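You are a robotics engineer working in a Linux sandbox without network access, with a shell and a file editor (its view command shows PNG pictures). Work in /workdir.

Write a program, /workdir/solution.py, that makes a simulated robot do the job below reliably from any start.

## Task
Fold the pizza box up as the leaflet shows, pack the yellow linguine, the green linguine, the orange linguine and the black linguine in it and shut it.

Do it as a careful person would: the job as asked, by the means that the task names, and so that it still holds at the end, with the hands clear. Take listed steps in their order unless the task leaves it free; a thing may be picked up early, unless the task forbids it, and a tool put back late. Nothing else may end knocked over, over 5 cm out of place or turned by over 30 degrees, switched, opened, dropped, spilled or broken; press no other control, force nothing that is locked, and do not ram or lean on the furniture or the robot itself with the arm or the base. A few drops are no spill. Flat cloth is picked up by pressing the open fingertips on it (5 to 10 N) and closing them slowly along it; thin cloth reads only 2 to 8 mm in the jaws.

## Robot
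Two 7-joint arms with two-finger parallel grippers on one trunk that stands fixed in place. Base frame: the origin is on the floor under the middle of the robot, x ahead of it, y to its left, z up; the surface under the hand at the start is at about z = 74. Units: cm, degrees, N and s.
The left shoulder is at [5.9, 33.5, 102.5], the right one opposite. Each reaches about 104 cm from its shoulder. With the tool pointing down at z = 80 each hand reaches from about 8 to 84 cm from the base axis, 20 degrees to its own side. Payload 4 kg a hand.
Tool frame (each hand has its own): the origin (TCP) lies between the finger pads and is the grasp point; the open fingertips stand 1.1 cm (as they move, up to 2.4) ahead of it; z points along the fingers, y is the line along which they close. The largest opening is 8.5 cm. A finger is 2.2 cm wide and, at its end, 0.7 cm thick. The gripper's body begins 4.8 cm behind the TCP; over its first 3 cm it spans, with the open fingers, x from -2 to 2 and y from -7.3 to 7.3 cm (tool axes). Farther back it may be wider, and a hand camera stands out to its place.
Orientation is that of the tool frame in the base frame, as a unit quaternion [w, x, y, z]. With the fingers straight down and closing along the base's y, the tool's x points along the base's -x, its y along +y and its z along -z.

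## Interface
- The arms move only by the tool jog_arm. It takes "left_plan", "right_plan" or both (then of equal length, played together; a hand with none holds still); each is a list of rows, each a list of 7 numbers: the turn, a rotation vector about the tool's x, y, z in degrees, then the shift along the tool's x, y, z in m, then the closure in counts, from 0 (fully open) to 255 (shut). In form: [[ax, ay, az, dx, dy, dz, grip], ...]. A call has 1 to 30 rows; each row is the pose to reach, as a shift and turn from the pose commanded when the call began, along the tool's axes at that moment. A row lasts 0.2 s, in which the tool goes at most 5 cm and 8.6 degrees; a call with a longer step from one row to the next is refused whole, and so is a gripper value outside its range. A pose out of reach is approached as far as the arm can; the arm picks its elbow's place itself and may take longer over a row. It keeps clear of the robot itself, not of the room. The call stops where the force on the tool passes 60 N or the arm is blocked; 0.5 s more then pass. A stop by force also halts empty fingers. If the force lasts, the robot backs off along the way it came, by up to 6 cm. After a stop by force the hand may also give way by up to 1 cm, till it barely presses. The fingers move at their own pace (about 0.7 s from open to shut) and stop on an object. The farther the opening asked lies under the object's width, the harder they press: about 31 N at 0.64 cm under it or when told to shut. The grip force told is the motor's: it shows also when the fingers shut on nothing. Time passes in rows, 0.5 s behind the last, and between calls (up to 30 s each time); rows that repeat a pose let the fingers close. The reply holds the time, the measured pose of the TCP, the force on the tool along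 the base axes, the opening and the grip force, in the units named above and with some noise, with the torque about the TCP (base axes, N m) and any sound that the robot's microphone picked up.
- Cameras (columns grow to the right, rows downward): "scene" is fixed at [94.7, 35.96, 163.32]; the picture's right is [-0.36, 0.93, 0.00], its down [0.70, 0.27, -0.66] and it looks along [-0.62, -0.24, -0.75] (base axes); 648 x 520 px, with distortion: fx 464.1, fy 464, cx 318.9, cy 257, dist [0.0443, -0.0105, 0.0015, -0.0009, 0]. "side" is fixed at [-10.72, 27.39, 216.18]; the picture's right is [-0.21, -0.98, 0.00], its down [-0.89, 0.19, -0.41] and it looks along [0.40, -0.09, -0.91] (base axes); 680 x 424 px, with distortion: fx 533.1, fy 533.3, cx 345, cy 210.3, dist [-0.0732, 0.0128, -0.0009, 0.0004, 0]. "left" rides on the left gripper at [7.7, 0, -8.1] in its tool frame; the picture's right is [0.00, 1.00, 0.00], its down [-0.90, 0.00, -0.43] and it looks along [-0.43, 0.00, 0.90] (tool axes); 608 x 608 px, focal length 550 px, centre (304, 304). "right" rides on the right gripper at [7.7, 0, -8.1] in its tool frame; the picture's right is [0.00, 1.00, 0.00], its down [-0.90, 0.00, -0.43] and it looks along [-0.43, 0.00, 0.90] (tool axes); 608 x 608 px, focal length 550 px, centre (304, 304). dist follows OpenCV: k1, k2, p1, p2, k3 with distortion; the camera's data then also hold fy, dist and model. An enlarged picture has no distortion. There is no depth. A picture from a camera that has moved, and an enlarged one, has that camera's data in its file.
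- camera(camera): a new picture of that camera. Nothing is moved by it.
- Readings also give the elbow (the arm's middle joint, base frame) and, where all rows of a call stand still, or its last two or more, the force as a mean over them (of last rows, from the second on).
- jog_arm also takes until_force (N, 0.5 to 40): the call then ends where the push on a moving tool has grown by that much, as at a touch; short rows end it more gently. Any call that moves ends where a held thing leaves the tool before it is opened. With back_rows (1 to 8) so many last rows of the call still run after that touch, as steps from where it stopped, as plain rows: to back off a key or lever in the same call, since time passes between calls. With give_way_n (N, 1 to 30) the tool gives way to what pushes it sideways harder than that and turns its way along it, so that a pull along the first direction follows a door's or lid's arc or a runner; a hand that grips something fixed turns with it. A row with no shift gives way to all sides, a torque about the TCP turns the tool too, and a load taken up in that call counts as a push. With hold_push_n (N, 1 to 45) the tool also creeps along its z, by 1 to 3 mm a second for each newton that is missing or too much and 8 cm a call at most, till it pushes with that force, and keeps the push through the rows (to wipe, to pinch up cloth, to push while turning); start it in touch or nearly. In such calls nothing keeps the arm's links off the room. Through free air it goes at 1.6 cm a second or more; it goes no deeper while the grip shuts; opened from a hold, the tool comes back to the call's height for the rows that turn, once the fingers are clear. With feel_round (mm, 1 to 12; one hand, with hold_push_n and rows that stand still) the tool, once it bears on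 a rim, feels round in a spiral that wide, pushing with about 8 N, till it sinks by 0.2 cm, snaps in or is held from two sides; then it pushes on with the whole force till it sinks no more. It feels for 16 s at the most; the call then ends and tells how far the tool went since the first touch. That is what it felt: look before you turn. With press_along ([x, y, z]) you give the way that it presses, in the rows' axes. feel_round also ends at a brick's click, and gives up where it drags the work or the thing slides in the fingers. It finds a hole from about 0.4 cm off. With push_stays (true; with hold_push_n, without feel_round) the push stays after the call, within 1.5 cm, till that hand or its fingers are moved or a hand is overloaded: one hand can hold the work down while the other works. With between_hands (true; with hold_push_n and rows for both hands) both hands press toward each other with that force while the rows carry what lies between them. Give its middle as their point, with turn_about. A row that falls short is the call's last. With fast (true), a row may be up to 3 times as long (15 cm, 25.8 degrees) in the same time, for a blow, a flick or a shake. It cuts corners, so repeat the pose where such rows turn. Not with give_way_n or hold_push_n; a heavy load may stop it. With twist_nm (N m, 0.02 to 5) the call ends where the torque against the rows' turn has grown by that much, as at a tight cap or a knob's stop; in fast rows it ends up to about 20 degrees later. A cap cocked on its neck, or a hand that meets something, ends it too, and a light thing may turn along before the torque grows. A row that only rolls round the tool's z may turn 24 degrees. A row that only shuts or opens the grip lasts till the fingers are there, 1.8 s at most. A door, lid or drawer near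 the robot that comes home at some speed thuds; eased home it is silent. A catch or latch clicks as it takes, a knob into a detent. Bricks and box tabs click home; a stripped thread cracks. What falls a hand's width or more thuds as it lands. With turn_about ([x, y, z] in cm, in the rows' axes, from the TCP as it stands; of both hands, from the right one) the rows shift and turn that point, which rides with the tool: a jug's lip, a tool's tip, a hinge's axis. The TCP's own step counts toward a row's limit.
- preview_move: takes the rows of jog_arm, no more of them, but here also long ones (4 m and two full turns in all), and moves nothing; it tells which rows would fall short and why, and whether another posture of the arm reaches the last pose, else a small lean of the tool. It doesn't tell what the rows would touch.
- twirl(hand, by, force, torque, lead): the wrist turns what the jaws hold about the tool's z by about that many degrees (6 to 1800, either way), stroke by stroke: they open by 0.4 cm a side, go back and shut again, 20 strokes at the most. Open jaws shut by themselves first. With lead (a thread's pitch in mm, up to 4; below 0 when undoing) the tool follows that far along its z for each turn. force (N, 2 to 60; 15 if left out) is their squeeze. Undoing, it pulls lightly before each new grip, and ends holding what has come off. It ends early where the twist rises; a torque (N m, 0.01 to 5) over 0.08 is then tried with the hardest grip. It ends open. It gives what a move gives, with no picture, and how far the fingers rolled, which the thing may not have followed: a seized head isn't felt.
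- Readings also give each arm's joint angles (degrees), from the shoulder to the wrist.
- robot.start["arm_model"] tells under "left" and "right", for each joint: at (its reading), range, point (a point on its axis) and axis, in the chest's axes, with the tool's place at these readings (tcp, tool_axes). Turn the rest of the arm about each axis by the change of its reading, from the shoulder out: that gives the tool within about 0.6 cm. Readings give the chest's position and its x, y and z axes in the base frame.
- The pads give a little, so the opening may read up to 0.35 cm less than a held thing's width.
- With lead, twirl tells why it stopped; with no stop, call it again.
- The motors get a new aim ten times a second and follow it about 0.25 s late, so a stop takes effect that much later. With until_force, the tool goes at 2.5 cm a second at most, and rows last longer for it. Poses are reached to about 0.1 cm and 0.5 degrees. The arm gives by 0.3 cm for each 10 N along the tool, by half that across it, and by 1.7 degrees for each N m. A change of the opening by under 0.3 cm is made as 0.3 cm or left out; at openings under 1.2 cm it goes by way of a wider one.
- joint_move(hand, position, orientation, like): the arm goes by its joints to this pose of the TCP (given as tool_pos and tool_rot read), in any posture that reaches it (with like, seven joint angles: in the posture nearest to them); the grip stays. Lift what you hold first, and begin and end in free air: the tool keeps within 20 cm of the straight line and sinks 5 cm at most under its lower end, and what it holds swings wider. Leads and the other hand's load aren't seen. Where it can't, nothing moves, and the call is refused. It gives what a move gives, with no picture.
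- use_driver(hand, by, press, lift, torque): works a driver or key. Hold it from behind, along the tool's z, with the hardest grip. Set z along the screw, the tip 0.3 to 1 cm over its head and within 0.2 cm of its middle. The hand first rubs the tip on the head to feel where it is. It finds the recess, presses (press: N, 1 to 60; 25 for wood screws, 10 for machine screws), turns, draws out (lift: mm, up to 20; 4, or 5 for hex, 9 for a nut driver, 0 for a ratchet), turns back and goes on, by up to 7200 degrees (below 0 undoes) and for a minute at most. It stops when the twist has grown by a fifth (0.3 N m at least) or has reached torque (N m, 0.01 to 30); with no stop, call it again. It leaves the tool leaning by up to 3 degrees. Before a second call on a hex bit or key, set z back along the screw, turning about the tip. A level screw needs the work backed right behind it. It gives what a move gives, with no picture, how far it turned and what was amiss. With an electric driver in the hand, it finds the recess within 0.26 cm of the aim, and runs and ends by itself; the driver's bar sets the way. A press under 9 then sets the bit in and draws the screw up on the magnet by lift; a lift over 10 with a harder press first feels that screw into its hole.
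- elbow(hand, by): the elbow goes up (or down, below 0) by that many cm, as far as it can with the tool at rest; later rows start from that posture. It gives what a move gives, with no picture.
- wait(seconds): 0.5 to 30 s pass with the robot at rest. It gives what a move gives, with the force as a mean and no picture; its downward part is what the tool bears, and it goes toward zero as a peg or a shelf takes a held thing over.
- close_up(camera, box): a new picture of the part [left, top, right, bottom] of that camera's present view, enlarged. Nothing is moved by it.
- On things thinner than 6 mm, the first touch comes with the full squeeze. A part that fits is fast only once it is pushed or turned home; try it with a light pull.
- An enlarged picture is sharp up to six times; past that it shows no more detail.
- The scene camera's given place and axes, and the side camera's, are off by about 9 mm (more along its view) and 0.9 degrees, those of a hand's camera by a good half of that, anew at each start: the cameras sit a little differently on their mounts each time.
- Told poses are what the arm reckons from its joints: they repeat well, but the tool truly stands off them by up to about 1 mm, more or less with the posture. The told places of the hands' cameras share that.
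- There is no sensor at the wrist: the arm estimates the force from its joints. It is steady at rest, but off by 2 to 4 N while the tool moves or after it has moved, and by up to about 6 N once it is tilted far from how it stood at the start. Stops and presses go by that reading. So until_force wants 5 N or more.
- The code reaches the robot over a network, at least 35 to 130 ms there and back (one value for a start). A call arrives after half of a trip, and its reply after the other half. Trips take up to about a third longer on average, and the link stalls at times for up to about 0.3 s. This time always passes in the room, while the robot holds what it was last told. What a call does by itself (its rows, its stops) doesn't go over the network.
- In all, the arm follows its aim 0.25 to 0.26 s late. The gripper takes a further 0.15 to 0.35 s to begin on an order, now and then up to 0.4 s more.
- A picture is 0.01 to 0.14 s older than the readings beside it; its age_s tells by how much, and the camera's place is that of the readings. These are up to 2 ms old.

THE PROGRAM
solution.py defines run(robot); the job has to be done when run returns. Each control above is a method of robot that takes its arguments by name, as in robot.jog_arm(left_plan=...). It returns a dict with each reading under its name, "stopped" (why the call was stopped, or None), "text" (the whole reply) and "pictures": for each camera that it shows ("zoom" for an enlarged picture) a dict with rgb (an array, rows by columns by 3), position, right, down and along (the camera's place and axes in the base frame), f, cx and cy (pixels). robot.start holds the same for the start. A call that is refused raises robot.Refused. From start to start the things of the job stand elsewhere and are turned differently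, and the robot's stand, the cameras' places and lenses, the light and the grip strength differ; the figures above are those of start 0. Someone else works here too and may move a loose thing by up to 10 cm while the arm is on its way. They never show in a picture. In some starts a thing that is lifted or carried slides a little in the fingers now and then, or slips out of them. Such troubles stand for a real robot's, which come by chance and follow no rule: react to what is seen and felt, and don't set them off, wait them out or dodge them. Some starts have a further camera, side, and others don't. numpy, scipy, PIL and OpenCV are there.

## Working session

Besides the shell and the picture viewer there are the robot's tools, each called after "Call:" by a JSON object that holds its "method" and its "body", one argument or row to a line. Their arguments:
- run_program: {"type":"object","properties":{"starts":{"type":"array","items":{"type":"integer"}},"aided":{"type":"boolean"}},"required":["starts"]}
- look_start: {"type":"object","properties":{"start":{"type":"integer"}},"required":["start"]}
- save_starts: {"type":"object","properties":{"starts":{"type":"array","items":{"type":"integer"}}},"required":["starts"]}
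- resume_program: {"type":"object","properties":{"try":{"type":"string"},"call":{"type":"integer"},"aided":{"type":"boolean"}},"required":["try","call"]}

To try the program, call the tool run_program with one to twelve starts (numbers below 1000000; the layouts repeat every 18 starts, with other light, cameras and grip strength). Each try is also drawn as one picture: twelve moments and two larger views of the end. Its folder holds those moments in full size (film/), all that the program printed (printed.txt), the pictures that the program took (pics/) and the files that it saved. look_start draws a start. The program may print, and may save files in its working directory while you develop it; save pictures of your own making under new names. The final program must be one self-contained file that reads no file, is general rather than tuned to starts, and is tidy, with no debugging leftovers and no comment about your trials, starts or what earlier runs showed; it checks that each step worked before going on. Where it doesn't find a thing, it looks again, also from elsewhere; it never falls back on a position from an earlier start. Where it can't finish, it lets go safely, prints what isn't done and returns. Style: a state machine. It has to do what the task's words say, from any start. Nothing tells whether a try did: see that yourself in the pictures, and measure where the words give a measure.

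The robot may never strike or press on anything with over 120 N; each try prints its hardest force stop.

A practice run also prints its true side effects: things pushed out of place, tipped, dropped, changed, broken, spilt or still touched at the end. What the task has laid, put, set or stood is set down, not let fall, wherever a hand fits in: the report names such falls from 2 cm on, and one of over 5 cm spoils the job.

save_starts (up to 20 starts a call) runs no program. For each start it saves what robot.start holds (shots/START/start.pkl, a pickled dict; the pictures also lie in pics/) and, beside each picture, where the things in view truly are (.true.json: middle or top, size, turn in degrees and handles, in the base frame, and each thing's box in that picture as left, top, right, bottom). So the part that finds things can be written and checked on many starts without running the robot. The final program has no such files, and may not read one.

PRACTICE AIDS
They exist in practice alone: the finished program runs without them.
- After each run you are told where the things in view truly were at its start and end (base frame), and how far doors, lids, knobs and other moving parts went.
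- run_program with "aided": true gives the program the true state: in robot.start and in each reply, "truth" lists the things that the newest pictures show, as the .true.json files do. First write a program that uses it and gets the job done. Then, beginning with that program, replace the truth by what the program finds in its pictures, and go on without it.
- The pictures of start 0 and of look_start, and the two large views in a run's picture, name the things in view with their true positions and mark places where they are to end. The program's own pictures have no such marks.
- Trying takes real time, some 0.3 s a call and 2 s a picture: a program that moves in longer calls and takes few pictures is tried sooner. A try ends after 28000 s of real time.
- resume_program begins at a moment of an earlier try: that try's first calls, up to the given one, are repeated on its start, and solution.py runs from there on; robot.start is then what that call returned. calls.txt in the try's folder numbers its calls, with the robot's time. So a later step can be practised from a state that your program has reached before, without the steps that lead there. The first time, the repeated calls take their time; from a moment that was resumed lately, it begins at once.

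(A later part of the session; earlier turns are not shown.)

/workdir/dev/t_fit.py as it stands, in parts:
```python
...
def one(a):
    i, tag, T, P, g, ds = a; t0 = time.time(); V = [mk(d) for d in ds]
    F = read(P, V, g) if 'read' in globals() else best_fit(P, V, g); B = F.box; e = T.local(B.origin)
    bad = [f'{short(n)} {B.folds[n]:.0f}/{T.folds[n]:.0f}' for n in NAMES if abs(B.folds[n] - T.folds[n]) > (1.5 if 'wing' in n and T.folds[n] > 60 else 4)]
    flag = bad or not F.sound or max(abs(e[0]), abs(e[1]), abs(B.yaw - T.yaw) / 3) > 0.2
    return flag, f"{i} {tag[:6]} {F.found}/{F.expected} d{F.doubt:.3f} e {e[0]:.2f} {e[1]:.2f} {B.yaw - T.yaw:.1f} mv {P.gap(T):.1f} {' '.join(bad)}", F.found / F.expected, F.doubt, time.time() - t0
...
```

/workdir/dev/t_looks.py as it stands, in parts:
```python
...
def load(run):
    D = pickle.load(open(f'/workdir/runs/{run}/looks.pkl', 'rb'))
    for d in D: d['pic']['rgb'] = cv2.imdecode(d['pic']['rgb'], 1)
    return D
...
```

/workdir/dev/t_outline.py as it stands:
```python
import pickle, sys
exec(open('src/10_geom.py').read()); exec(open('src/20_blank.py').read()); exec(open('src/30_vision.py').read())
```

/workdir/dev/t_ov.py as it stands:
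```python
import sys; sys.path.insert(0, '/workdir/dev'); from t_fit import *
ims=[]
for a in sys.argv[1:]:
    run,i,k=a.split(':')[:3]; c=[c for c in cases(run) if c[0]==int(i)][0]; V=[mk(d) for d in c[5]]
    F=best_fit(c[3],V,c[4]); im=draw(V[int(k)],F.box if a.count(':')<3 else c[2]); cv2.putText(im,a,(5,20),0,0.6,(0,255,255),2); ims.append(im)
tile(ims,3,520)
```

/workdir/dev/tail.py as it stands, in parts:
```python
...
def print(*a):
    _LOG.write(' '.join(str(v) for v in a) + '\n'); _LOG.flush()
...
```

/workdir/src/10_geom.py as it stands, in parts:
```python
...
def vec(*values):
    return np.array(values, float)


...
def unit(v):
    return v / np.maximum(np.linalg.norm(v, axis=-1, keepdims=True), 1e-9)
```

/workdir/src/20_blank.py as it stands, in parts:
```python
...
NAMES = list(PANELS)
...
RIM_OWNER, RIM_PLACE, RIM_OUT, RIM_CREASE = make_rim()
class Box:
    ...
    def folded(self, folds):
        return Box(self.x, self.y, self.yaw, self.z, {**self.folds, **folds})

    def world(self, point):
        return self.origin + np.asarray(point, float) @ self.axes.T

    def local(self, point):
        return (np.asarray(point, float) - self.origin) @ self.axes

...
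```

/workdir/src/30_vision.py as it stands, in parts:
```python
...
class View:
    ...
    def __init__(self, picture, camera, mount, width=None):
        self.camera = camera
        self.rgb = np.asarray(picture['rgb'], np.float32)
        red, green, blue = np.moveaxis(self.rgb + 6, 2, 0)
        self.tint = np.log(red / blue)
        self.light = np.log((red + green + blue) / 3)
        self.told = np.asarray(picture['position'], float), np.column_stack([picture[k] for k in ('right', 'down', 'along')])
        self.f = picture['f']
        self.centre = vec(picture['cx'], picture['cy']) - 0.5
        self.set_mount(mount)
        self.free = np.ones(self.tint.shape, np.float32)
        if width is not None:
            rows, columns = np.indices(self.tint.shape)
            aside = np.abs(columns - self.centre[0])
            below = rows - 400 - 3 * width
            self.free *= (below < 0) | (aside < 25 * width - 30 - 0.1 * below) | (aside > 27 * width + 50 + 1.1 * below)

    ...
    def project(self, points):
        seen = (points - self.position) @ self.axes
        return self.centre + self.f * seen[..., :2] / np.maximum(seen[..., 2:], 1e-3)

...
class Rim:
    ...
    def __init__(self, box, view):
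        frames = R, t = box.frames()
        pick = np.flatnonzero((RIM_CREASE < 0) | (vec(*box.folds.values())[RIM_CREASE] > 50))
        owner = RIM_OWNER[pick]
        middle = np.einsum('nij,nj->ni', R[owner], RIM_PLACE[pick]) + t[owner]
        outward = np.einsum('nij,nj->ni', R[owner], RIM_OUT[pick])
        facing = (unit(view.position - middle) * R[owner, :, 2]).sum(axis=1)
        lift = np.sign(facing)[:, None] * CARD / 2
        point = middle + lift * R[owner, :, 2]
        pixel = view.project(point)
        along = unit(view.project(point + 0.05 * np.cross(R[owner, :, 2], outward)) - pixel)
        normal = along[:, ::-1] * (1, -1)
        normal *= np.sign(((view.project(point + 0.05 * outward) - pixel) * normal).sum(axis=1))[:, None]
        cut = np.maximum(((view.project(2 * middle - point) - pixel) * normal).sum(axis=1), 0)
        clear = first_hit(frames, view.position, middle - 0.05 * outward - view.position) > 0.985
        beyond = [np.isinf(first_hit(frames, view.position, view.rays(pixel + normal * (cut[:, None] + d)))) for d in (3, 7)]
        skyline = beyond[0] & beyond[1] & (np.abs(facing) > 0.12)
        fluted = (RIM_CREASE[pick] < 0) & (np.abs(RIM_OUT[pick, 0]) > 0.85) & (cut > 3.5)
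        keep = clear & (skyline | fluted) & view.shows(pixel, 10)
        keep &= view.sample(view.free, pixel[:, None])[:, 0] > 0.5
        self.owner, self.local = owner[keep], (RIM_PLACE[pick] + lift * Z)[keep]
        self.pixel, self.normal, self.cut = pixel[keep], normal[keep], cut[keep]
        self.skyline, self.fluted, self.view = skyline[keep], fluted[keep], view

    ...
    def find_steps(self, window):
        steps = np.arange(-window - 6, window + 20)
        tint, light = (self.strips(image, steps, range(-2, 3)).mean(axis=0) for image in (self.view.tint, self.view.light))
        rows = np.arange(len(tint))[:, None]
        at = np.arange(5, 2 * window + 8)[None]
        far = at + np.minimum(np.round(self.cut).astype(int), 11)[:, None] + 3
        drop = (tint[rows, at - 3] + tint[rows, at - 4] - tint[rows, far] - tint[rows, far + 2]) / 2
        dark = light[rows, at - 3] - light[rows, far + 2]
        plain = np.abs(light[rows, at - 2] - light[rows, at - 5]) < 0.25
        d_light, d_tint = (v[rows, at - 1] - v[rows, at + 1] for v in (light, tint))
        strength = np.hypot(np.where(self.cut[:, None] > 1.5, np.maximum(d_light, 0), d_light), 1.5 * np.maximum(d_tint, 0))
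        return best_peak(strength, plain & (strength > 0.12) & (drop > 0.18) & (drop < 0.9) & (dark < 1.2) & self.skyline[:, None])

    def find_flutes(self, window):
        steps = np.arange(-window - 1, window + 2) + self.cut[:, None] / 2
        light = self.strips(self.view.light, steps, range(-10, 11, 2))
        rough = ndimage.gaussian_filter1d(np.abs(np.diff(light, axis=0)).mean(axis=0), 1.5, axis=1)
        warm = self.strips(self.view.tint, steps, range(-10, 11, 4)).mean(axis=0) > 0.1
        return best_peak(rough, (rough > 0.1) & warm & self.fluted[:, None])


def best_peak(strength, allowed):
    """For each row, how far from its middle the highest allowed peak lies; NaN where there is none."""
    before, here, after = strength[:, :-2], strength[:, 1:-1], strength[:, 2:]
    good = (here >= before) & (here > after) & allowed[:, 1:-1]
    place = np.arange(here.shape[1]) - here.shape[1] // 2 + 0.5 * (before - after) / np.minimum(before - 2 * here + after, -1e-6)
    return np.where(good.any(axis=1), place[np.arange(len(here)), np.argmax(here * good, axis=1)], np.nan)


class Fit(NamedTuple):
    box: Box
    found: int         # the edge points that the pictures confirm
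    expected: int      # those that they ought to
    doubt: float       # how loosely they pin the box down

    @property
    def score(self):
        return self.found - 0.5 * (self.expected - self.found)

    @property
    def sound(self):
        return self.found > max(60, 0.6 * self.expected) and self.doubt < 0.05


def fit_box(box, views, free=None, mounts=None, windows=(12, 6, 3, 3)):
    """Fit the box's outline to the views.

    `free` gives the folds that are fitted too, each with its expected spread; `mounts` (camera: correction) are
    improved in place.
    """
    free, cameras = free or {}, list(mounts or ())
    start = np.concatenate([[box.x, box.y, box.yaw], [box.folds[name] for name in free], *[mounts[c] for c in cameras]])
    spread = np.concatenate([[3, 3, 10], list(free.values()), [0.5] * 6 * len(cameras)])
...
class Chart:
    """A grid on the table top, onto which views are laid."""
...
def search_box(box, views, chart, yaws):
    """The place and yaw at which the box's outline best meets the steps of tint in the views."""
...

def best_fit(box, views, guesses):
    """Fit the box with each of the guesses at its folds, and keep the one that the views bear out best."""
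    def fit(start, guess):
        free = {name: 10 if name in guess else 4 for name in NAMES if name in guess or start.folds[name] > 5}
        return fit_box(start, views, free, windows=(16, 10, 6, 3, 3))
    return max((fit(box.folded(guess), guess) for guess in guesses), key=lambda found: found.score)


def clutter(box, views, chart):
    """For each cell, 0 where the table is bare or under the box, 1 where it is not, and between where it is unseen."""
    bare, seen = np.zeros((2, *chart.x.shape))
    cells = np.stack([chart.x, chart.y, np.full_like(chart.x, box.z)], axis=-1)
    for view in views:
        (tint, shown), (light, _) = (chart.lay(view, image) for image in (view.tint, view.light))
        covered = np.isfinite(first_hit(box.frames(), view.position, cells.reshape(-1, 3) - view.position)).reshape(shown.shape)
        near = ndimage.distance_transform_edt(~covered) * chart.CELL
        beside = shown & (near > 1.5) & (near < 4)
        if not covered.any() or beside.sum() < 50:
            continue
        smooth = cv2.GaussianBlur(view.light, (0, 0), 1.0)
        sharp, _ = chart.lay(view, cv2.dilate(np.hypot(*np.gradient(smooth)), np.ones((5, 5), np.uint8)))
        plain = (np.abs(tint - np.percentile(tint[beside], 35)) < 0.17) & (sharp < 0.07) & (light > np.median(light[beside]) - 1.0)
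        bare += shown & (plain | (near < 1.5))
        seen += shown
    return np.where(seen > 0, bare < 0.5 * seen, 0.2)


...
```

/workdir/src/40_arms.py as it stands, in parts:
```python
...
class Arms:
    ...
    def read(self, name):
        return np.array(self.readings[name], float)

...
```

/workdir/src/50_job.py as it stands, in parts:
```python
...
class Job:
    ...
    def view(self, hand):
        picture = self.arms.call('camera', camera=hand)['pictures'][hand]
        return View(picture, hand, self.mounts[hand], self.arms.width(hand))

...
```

View /workdir/m.jpg

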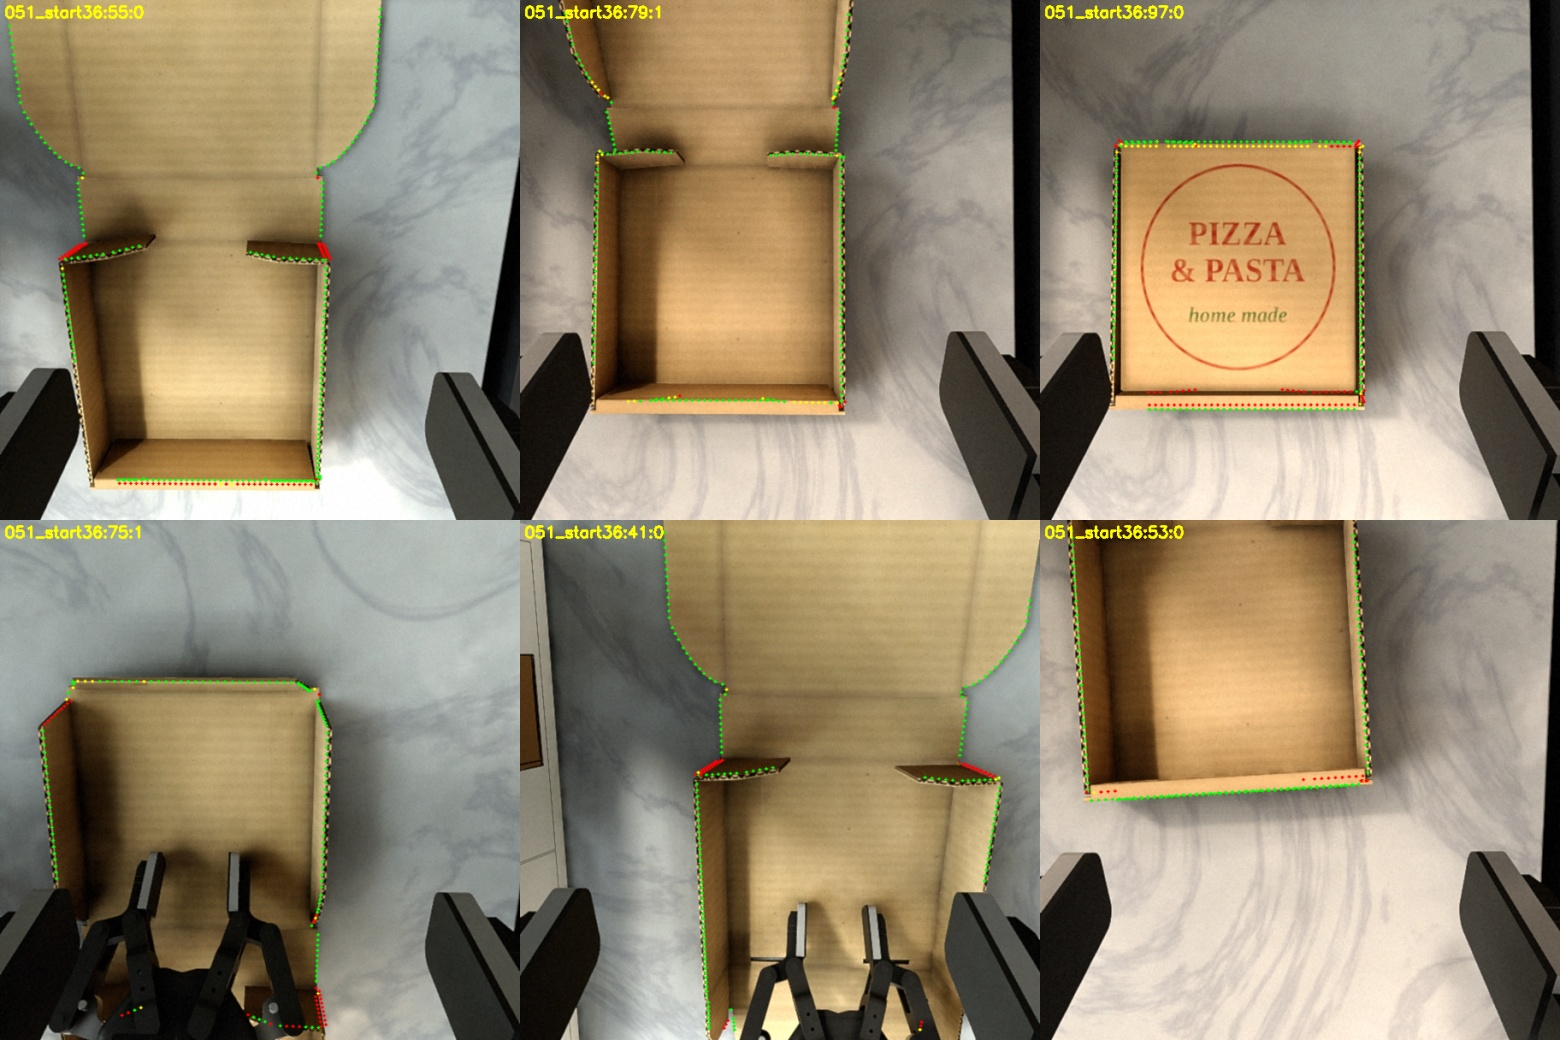

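```bash
cd /workdir && python3 - <<'E'
s=open('src/30_vision.py').read()
s=s.replace('''        along = unit(view.project(point + 0.05 * np.cross(R[owner, :, 2], outward)) - pixel)
        normal = along[:, ::-1] * (1, -1)
''','''        along = np.cross(R[owner, :, 2], outward)
        normal = unit(view.project(point + 0.05 * along) - pixel)[:, ::-1] * (1, -1)
''')
s=s.replace("cut = np.maximum(((view.project(2 * middle - point) - pixel) * normal).sum(axis=1), 0)","cut = np.maximum(((view.project(2 * middle - point) - pixel) * normal).sum(axis=1), 0) * ~creased")
s=s.replace("        owner = RIM_OWNER[pick]\n","        owner, creased = RIM_OWNER[pick], RIM_CREASE[pick] >= 0\n")
s=s.replace("middle - 0.05 * outward - view.position) > 0.985","middle - 0.05 * outward - view.position) > 0.995\n        clear &= np.abs((unit(view.position - middle) * along).sum(axis=1)) < 0.8")
s=s.replace("(np.abs(facing) > 0.12)\n        fluted = (RIM_CREASE[pick] < 0) & (np.abs","(np.abs(facing) > np.where(creased, 0.6, 0.12))\n        fluted = (np.abs")
a=s.index("def best_fit("); b=s.index("def clutter(")
s=s[:a]+'''def best_fit(box, views, guesses, swing=24):
    """Fit the box with each of the guesses at its folds, and keep the one that the views bear out best.

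    Where none fits well at the expected place, the box is searched for round about, turned by up to `swing`.
    """
    starts = [box.folded(guess) for guess in guesses]
    angles = np.array([list(start.folds.values()) for start in starts])
    free = {name: 10 if np.ptp(column) > 5 else 3 for name, column in zip(NAMES, angles.T) if column.max() > 5}
    fits = [fit_box(start, views, free) for start in starts]
    if max(fit.share for fit in fits if fit.score == max(fit.score for fit in fits)) < 0.85:
        chart = Chart((box.x - 40, box.x + 40), (box.y - 55, box.y + 55), box.z)
        fits += [fit_box(search_box(start, views, chart, box.yaw + np.arange(-swing, swing + 1, 3)), views, free) for start in starts]
    return max(fits, key=lambda fit: fit.score)


'''+s[b:]
s=s.replace("windows=(12, 6, 3, 3)","windows=(16, 10, 6, 3, 3)")
s=s.replace('''    @property
    def sound(self):
        return self.found > max(60, 0.6 * self.expected) and self.doubt < 0.05
''','''    @property
    def share(self):
        return self.found / max(self.expected, 100)

    @property
    def sound(self):
        return self.share > 0.6 and self.doubt < 0.05
''')
s=s.replace("if max(fit.share for fit in fits if fit.score == max(fit.score for fit in fits)) < 0.85:","if max(fits, key=lambda fit: fit.score).share < 0.85:")
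open('src/30_vision.py','w').write(s)
s=open('dev/t_fit.py').read()
s=s.replace("flag = bad or not F.sound or max(abs(e[0]), abs(e[1]), abs(B.yaw - T.yaw) / 3) > 0.2","at = vec(0, {'r': -23 if 'lid' in tag or 'back' in tag else -4, 'l': 8}[ds[0]['hand'][0]], 0); e = T.local(B.world(at)) - at\n    flag = bad or F.share < 0.7 or F.doubt > 0.04 or max(abs(e[0]), abs(e[1]), abs(B.yaw - T.yaw) / 3) > 0.3")
open('dev/t_fit.py','w').write(s)
E
export OMP_NUM_THREADS=1 OPENBLAS_NUM_THREADS=1; python3 dev/t_fit.py 051_start36 051_start41 049_start22 049_start26
```

```text
## 051_start36 43 frac min/med [0.75 0.93] doubt [0.021 0.037] t 3.6
   51 inner_ 290/322 d0.019 e -0.11 -0.15 0.4 mv 0.1 IW 100/91
   53 front_ 223/227 d0.023 e -0.30 -0.13 0.4 mv 2.5 WT 88/93 IW 91/86
   55 place 386/402 d0.017 e 0.23 -0.04 -0.6 mv 0.2 FW 102/89
   59 lid_ed 252/322 d0.034 e 0.19 -0.12 -0.6 mv 1.2 NWg 15/19
   79 back_w 326/370 d0.018 e -0.18 -0.21 0.2 mv 0.3 FW 100/89 FWg 82/84
   83 pack 335/357 d0.018 e -0.19 -0.09 0.1 mv 0.0 FWg 82/84
   87 pack 326/358 d0.018 e -0.23 -0.09 0.5 mv 0.2 FWg 82/84
   91 pack 334/358 d0.018 e -0.19 -0.05 0.1 mv 0.2 FWg 82/84
   95 pack 337/358 d0.017 e -0.22 -0.11 0.4 mv 0.2 FWg 83/84
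   97 shut 292/306 d0.022 e -0.23 -0.11 0.4 mv 0.1 FBE 85/90
## 051_start41 23 frac min/med [0.77 0.93] doubt [0.019 0.025] t 4.8
   25 side 323/355 d0.019 e -0.01 0.02 0.2 mv 0.6 FS 19/25
   47 front_ 283/331 d0.019 e -0.04 -0.09 0.0 mv 0.1 WT 12/2 IW 84/91
   49 front_ 232/239 d0.023 e -0.07 -0.12 0.1 mv 5.0 IW 86/82
   55 front_ 212/239 d0.025 e -0.16 -2.93 0.1 mv 4.9 FFE 82/90 NFE 83/90 FW 55/89 WT 7/91
## 049_start22 14 frac min/med [0.74 0.93] doubt [0.021 0.024] t 2.9
   49 inner_ 190/226 d0.021 e -0.16 -0.03 -0.3 mv 0.2 IW 7/27
   51 inner_ 173/233 d0.024 e -0.00 0.06 -0.4 mv 0.0 IW 100/91
## 049_start26 29 frac min/med [0.65 0.96] doubt [0.021 0.034] t 3.4
   51 inner_ 151/153 d0.024 e 0.07 0.05 0.0 mv 0.1 IW 100/91
   67 lid_ed 146/226 d0.034 e 0.04 -0.25 -0.2 mv 0.1 
   73 back_w 270/366 d0.017 e -0.02 0.03 0.1 mv 0.1 FWg 79/81
```

```bash
cd /workdir && python3 - <<'E'
s=open('src/30_vision.py').read()
s=s.replace('''        drop = (tint[rows, at - 3] + tint[rows, at - 4] - tint[rows, far] - tint[rows, far + 2]) / 2
''','''        outside = (tint[rows, far] + tint[rows, far + 2]) / 2
        drop = (tint[rows, at - 3] + tint[rows, at - 4]) / 2 - outside
''')
s=s.replace('''        return best_peak(strength, plain & (strength > 0.12) & (drop > 0.18) & (drop < 0.9) & (dark < 1.2) & self.skyline[:, None])
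''','''        onto_table = (drop > 0.18) & (drop < 1.2) & (dark < 1.2) & (outside < self.view.grey + 0.42)
        return best_peak(strength, plain & (strength > 0.12) & onto_table & self.skyline[:, None])
''')
s=s.replace("        self.light = np.log((red + green + blue) / 3)\n","        self.light = np.log((red + green + blue) / 3)\n        self.grey = np.percentile(self.tint[::4, ::4], 25)\n")
s=s.replace("mean(axis=0) > 0.1\n","mean(axis=0) > self.view.grey + 0.15\n")
open('src/30_vision.py','w').write(s)
E
export OMP_NUM_THREADS=1 OPENBLAS_NUM_THREADS=1; python3 dev/t_fit.py 051_start36 051_start41 049_start22 049_start26 054_start41 | grep -v pack;  python3 dev/t_ov.py 049_start22:49:0 049_start22:49:1:t 049_start26:67:0 049_start26:67:1 049_start26:73:1 051_start41:47:0 && echo ok
```

```text
## 051_start36 43 frac min/med [0.76 0.94] doubt [0.021 0.036] t 3.5
   51 inner_ 235/310 d0.021 e -0.11 -0.07 0.4 mv 0.1 IW 82/91
   53 front_ 223/227 d0.023 e -0.30 -0.13 0.4 mv 2.5 WT 88/93 IW 91/86
   59 lid_ed 250/321 d0.034 e 0.19 -0.12 -0.6 mv 1.2 NWg 15/19
   79 back_w 339/359 d0.017 e -0.16 -0.04 0.1 mv 0.3 FWg 82/84
   97 shut 294/306 d0.022 e -0.23 -0.11 0.4 mv 0.1 FBE 85/90
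## 051_start41 23 frac min/med [0.81 0.93] doubt [0.019 0.023] t 2.6
   25 side 323/355 d0.019 e -0.01 0.02 0.2 mv 0.6 FS 19/25
   47 front_ 282/328 d0.020 e -0.04 -0.11 0.0 mv 0.1 WT 12/2 IW 84/91
   49 front_ 235/254 d0.023 e -0.07 -0.38 0.1 mv 5.0 IW 86/82
   55 front_ 305/334 d0.020 e -0.56 0.11 0.1 mv 4.9 FS 83/90 NS 96/90
## 049_start22 14 frac min/med [0.67 0.93] doubt [0.021 0.025] t 3.0
   49 inner_ 190/226 d0.021 e -0.16 -0.03 -0.3 mv 0.2 IW 7/27
   51 inner_ 135/201 d0.025 e 0.00 -0.08 -0.4 mv 0.0 IW 82/91
## 049_start26 29 frac min/med [0.7  0.97] doubt [0.021 0.033] t 3.4
   51 inner_ 151/153 d0.024 e 0.07 0.05 0.0 mv 0.1 IW 100/91
   73 back_w 271/366 d0.017 e -0.02 0.03 0.1 mv 0.1 FWg 79/81
## 054_start41 14 frac min/med [0.63 0.7 ] doubt [0.031 0.038] t 4.7
   1 front_ 235/362 d0.023 e -1.06 -0.03 -0.1 mv 0.4 FS 84/89 NS 101/89
   3 lid_ed 237/341 d0.031 e -0.05 0.35 0.5 mv 1.2 
   5 lid_ed 232/331 d0.034 e -0.13 0.36 0.5 mv 1.1 NWg -6/1
   7 lid_ed 228/338 d0.032 e -0.14 0.35 0.4 mv 0.9 NWg 29/21
   9 lid_ed 234/331 d0.030 e -0.04 0.39 0.6 mv 0.8 
   11 lid_ed 217/309 d0.037 e -0.13 0.34 0.4 mv 0.3 NWg 86/84
   13 place 362/457 d0.018 e -0.10 0.43 0.4 mv 0.3 
   15 lid_ed 195/310 d0.033 e -0.13 0.38 0.4 mv 1.1 
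   17 lid_ed 200/310 d0.038 e -0.17 0.39 0.5 mv 0.6 FWg 19/27 NWg 86/84
   19 lid_ed 214/308 d0.030 e -0.07 0.38 0.6 mv 0.7 
   21 lid_ed 217/293 d0.030 e -0.04 0.34 0.6 mv 0.0 
   23 lid_ed 236/284 d0.030 e -0.07 0.36 0.4 mv 0.1 
   25 lid_ed 222/285 d0.030 e -0.04 0.37 0.6 mv 0.1 
   27 lid_ed 184/251 d0.033 e -0.05 0.34 0.6 mv 0.1 
ok
```

View /workdir/m.jpg

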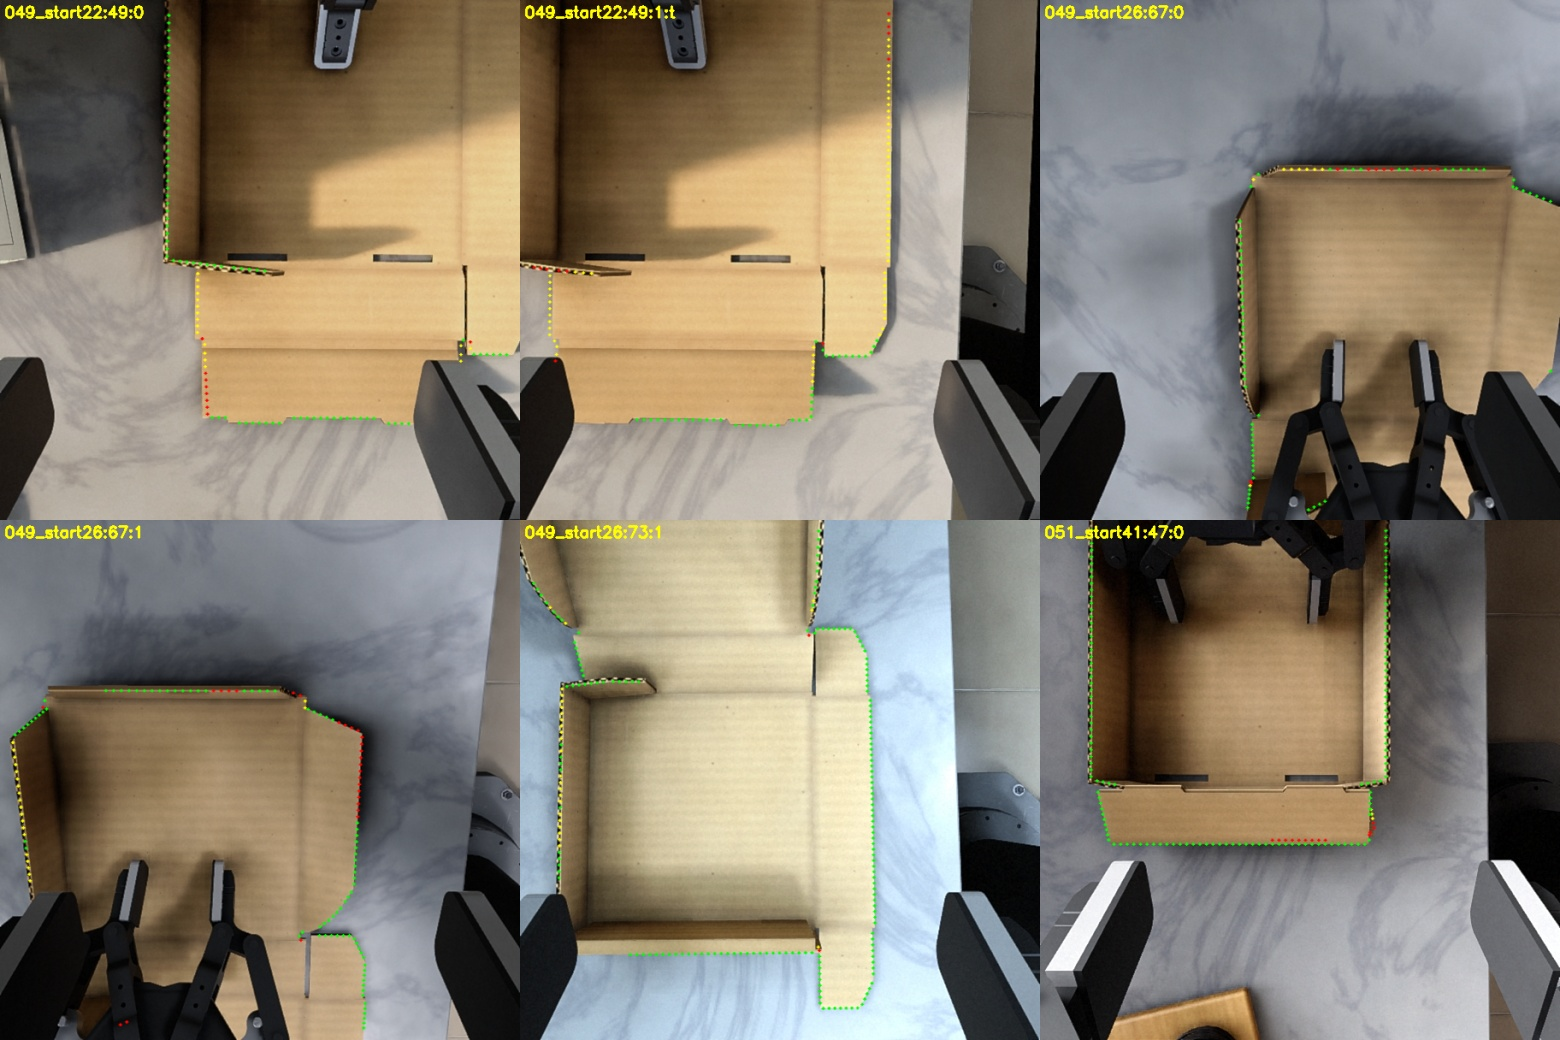

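```bash
cd /workdir && python3 - <<'E'
import json,glob,collections,numpy as np
C=collections.Counter()
for k in range(18):
    T={}
    for f in glob.glob(f'shots/{k}/pics/*.true.json'):
        for t in json.load(open(f))['things']: T[(t['name'],tuple(t.get('centre',t.get('top'))))]=t
    C.update({n for n,_ in T if not n.startswith('pizza')})
    N=np.array([c for n,c in T if n=='linguine']); b=[c for n,c in T if n=='pizza box']
    print(k,len(N),np.round(N.mean(0),0),b[0][:2],end=' | ')
print(C)
E
ls -d runs/*/looks.pkl runs/*/views.pkl | tr '\n' ' '
```

```text
0 4 [38. 32. 76.] (38.1, -6.5) | 1 4 [47. 13. 76.] (50.5, -24.3) | 2 4 [46.  8. 76.] (47.7, -26.6) | 3 4 [58. 17. 76.] (51.9, -17.5) | 4 4 [47. 11. 76.] (37.6, -21.1) | 5 4 [56. 10. 76.] (62.4, -21.8) | 6 4 [50. 29. 76.] (56.4, -7.6) | 7 4 [39. 21. 76.] (44.9, -14.1) | 8 4 [48. 27. 76.] (51.5, -4.1) | 9 4 [44. 11. 76.] (44.9, -19.9) | 10 4 [45. 20. 76.] (43.6, -15.9) | 11 4 [38. 14. 76.] (46.4, -16.9) | 12 4 [54. 14. 76.] (41.1, -21.6) | 13 4 [33. 16. 76.] (34.5, -23.0) | 14 4 [40. 16. 76.] (40.3, -22.3) | 15 4 [52. 20. 76.] (44.5, -15.8) | 16 4 [52.  8. 76.] (57.2, -24.3) | 17 4 [31. 12. 76.] (39.8, -17.9) | Counter({'linguine': 18, 'pasta nest board': 16, 'thumb nut': 12, 'press piston': 11, 'press spindle': 7, 'press bridge': 4, 'press parts block': 1, 'pasta dough': 1})
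runs/043_start18/views.pkl runs/043_start19/views.pkl runs/043_start20/views.pkl runs/043_start21/views.pkl runs/043_start22/views.pkl runs/043_start23/views.pkl runs/043_start24/views.pkl runs/043_start25/views.pkl runs/043_start26/views.pkl runs/044_start23/looks.pkl runs/044_start33/looks.pkl runs/045_start33/looks.pkl runs/046_start33/looks.pkl runs/047_start33/looks.pkl runs/048_start33/looks.pkl runs/049_start20/looks.pkl runs/049_start22/looks.pkl runs/049_start23/looks.pkl runs/049_start26/looks.pkl runs/050_start36/looks.pkl runs/050_start38/looks.pkl runs/050_start41/looks.pkl runs/051_start36/looks.pkl runs/051_start41/looks.pkl runs/052_start41/looks.pkl runs/053_start41/looks.pkl runs/054_start41/looks.pkl 
```

```bash
cd /workdir && ls && wc -l src/*.py dev/*.py
```

```text
__pycache__
dev
m.jpg
m.png
m0.jpg
m1.jpg
m2.jpg
m2.png
m3.jpg
pics
runs
shots
solution.py
src
src_old
start0
    45 src/10_geom.py
   125 src/20_blank.py
   311 src/30_vision.py
   204 src/40_arms.py
   649 src/50_job.py
   251 dev/base.py
    22 dev/e1.py
    34 dev/e2.py
    18 dev/e3.py
    34 dev/e_close.py
    13 dev/lib.py
    11 dev/m_res.py
    15 dev/m_truth.py
   113 dev/mock.py
    12 dev/mont.py
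    14 dev/ortho.py
    18 dev/ov.py
    21 dev/t_cal.py
    23 dev/t_cal2.py
    11 dev/t_cal3.py
    13 dev/t_cal4.py
    22 dev/t_cal5.py
    27 dev/t_fit.py
    17 dev/t_flat.py
    17 dev/t_lay.py
    12 dev/t_looks.py
     2 dev/t_outline.py
     6 dev/t_ov.py
    18 dev/t_plan.py
    87 dev/tail.py
  2165 total
```

```bash
cd /workdir && cat src/10_geom.py src/20_blank.py
```

```text
"""Fold a pizza box from its flat blank, pack four nests of linguine in it and shut it.

Lengths are in cm and angles in degrees. The box frame has its origin on the table under the middle of the
box's floor, y toward the front wall and z up; "near" is its -x side and "far" its +x side.
"""
import re
from collections import Counter
from typing import NamedTuple

import cv2
import numpy as np
from scipy import ndimage
from scipy.spatial.transform import Rotation

X, Y, Z = np.eye(3)
HANDS = ('left', 'right')


def vec(*values):
    return np.array(values, float)


def heading(az):
    return vec(np.cos(np.radians(az)), np.sin(np.radians(az)), 0)


def azimuth(v):
    return float(np.degrees(np.arctan2(v[1], v[0])))


def wrap(angle):
    return (angle + 180) % 360 - 180


def turn(rotvec):
    """The matrix of a rotation vector given in degrees."""
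    return cv2.Rodrigues(np.radians(np.asarray(rotvec, float)))[0]


def rotvec(matrix):
    return np.degrees(Rotation.from_matrix(matrix).as_rotvec())


def unit(v):
    return v / np.maximum(np.linalg.norm(v, axis=-1, keepdims=True), 1e-9)


# ---------------------------------------------------------------------------------------------- the blank

CARD = 0.3


class Panel:
    """A panel of the flat blank: it hangs on its parent by a crease through `crease`, and reaches out along `out`."""

    def __init__(self, parent, crease, out, outline):
        self.parent = parent
        self.crease = vec(*crease, CARD / 2)
        self.out = vec(*out, 0)
        self.axis = np.cross(self.out, Z)
        self.outline = np.array(outline, float)

    def mirrored(self, parent):
        return Panel(parent, self.crease[:2] * (-1, 1), self.out[:2] * (-1, 1), self.outline[::-1] * (-1, 1))


def symmetric(half):
    return half + [(-x, y) for x, y in half[::-1]]


def make_panels():
    side = Panel('floor', (8.15, 0), (1, 0), [(8.15, -8.3), (12.4, -8.3), (12.4, 8.35), (8.15, 8.35)])
    front_ear = Panel('far side', (0, 8.35), (0, 1), [(8.42, 8.35), (12.2, 8.35), (12.2, 11.95), (11.25, 13.87), (8.42, 13.87)])
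    back_ear = Panel('far side', (0, -8.3), (0, -1), [(8.42, -13.32), (11.25, -13.32), (12.2, -11.4), (12.2, -8.3), (8.42, -8.3)])
    wing = Panel('lid', (7.7, 0), (1, 0), [(7.7, -28.45), (11.2, -27.15), (11.2, -17.4), (10.55, -16.05), (9.85, -15.0), (9.0, -14.1), (8.2, -13.6), (7.7, -13.55)])
    return {
        'floor': Panel(None, (0, 0), (0, 1), symmetric([(8.15, -8.6), (8.15, 8.65)])),
        'far side': side,
        'near side': side.mirrored('floor'),
        'far front ear': front_ear,
        'near front ear': front_ear.mirrored('near side'),
        'far back ear': back_ear,
        'near back ear': back_ear.mirrored('near side'),
        'front wall': Panel('floor', (0, 8.65), (0, 1), symmetric([(8.3, 8.65), (8.3, 13.0)])),
        'wall top': Panel('front wall', (0, 13.0), (0, 1), symmetric([(7.85, 13.0), (7.85, 13.7)])),
        'inner wall': Panel('wall top', (0, 13.7), (0, 1),
                            symmetric([(7.85, 13.7), (7.58, 17.7), (6.25, 17.7), (6.05, 18.0), (2.9, 18.0), (2.7, 17.7)])),
        'back wall': Panel('floor', (0, -8.6), (0, -1), symmetric([(8.15, -12.92), (8.15, -8.6)])),
        'lid': Panel('back wall', (0, -12.92), (0, -1), symmetric([(7.7, -29.15), (7.7, -12.92)])),
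        'far wing': wing,
        'near wing': wing.mirrored('lid'),
        'flap': Panel('lid', (0, -29.15), (0, -1), symmetric([(6.1, -32.6), (7.2, -29.15)])),
    }


PANELS = make_panels()
NAMES = list(PANELS)
GRID, GRID_CORNER = 20, vec(-14, -35)


def make_labels():
    """A map of the flat blank that holds each panel's number, and -1 beside the blank."""
    labels = np.full((55 * GRID, 28 * GRID), -1, np.int32)
    for k, panel in enumerate(PANELS.values()):
        cv2.fillPoly(labels, [np.round(((panel.outline - GRID_CORNER) * GRID - 0.5) * 16).astype(np.int32)], k, shift=4)
    return labels


LABELS = make_labels()


def label_at(points):
    cell = np.clip(((points[..., :2] - GRID_CORNER) * GRID), 0, (LABELS.shape[1] - 1, LABELS.shape[0] - 1)).astype(int)
    return LABELS[cell[..., 1], cell[..., 0]]


def make_rim(spacing=0.4):
    """Points along the panels' edges: the panel's number, the place, the direction that leads off the panel, and the
    number of the panel whose crease the point lies on (-1 on a cut edge)."""
    points = []
    for k, panel in enumerate(PANELS.values()):
        for a, b in zip(panel.outline, np.roll(panel.outline, -1, axis=0)):
            length = np.linalg.norm(b - a)
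            along = (b - a) / length
            off = vec(along[1], -along[0])
            count = int(length / spacing)
            for s in (np.arange(count) - (count - 1) / 2) * spacing + length / 2:
                neighbour = label_at(a + along * s + off * 0.08)
                crease = max(k, neighbour) if neighbour >= 0 else -1
                points.append((k, [*(a + along * s + off * (crease >= 0) * CARD / 2), CARD / 2], [*off, 0], crease))
    return map(np.array, zip(*points))


RIM_OWNER, RIM_PLACE, RIM_OUT, RIM_CREASE = make_rim()


class Box:
    """Where the box stands (x, y, yaw, on a table at height z) and how far each panel is folded."""

    def __init__(self, x, y, yaw, z, folds=None):
        self.x, self.y, self.yaw, self.z = float(x), float(y), float(yaw), float(z)
        self.folds = dict.fromkeys(NAMES, 0.0) if folds is None else dict(folds)
        self.origin = vec(x, y, z)
        self.axes = turn(Z * yaw)

    def shifted(self, dx=0.0, dy=0.0, dyaw=0.0):
        return Box(self.x + dx, self.y + dy, self.yaw + dyaw, self.z, self.folds)

    def folded(self, folds):
        return Box(self.x, self.y, self.yaw, self.z, {**self.folds, **folds})

    def world(self, point):
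        return self.origin + np.asarray(point, float) @ self.axes.T

    def local(self, point):
        return (np.asarray(point, float) - self.origin) @ self.axes

    def gap(self, other):
        """How far the ends of the blank lie from those of the other."""
        ends = [(0, 15, 0), (0, -30, 0)]
        return float(np.linalg.norm((self.world(ends) - other.world(ends))[:, :2], axis=1).max())

    def frames(self):
        """For each panel, the rotation and the shift that take it from the flat blank to the room."""
        frames = {}
        for name, panel in PANELS.items():
            R, t = frames.get(panel.parent, (self.axes, self.origin))
            fold = turn(panel.axis * self.folds[name])
            frames[name] = R @ fold, t + R @ (panel.crease - fold @ panel.crease)
        return np.array([R for R, _ in frames.values()]), np.array([t for _, t in frames.values()])
```

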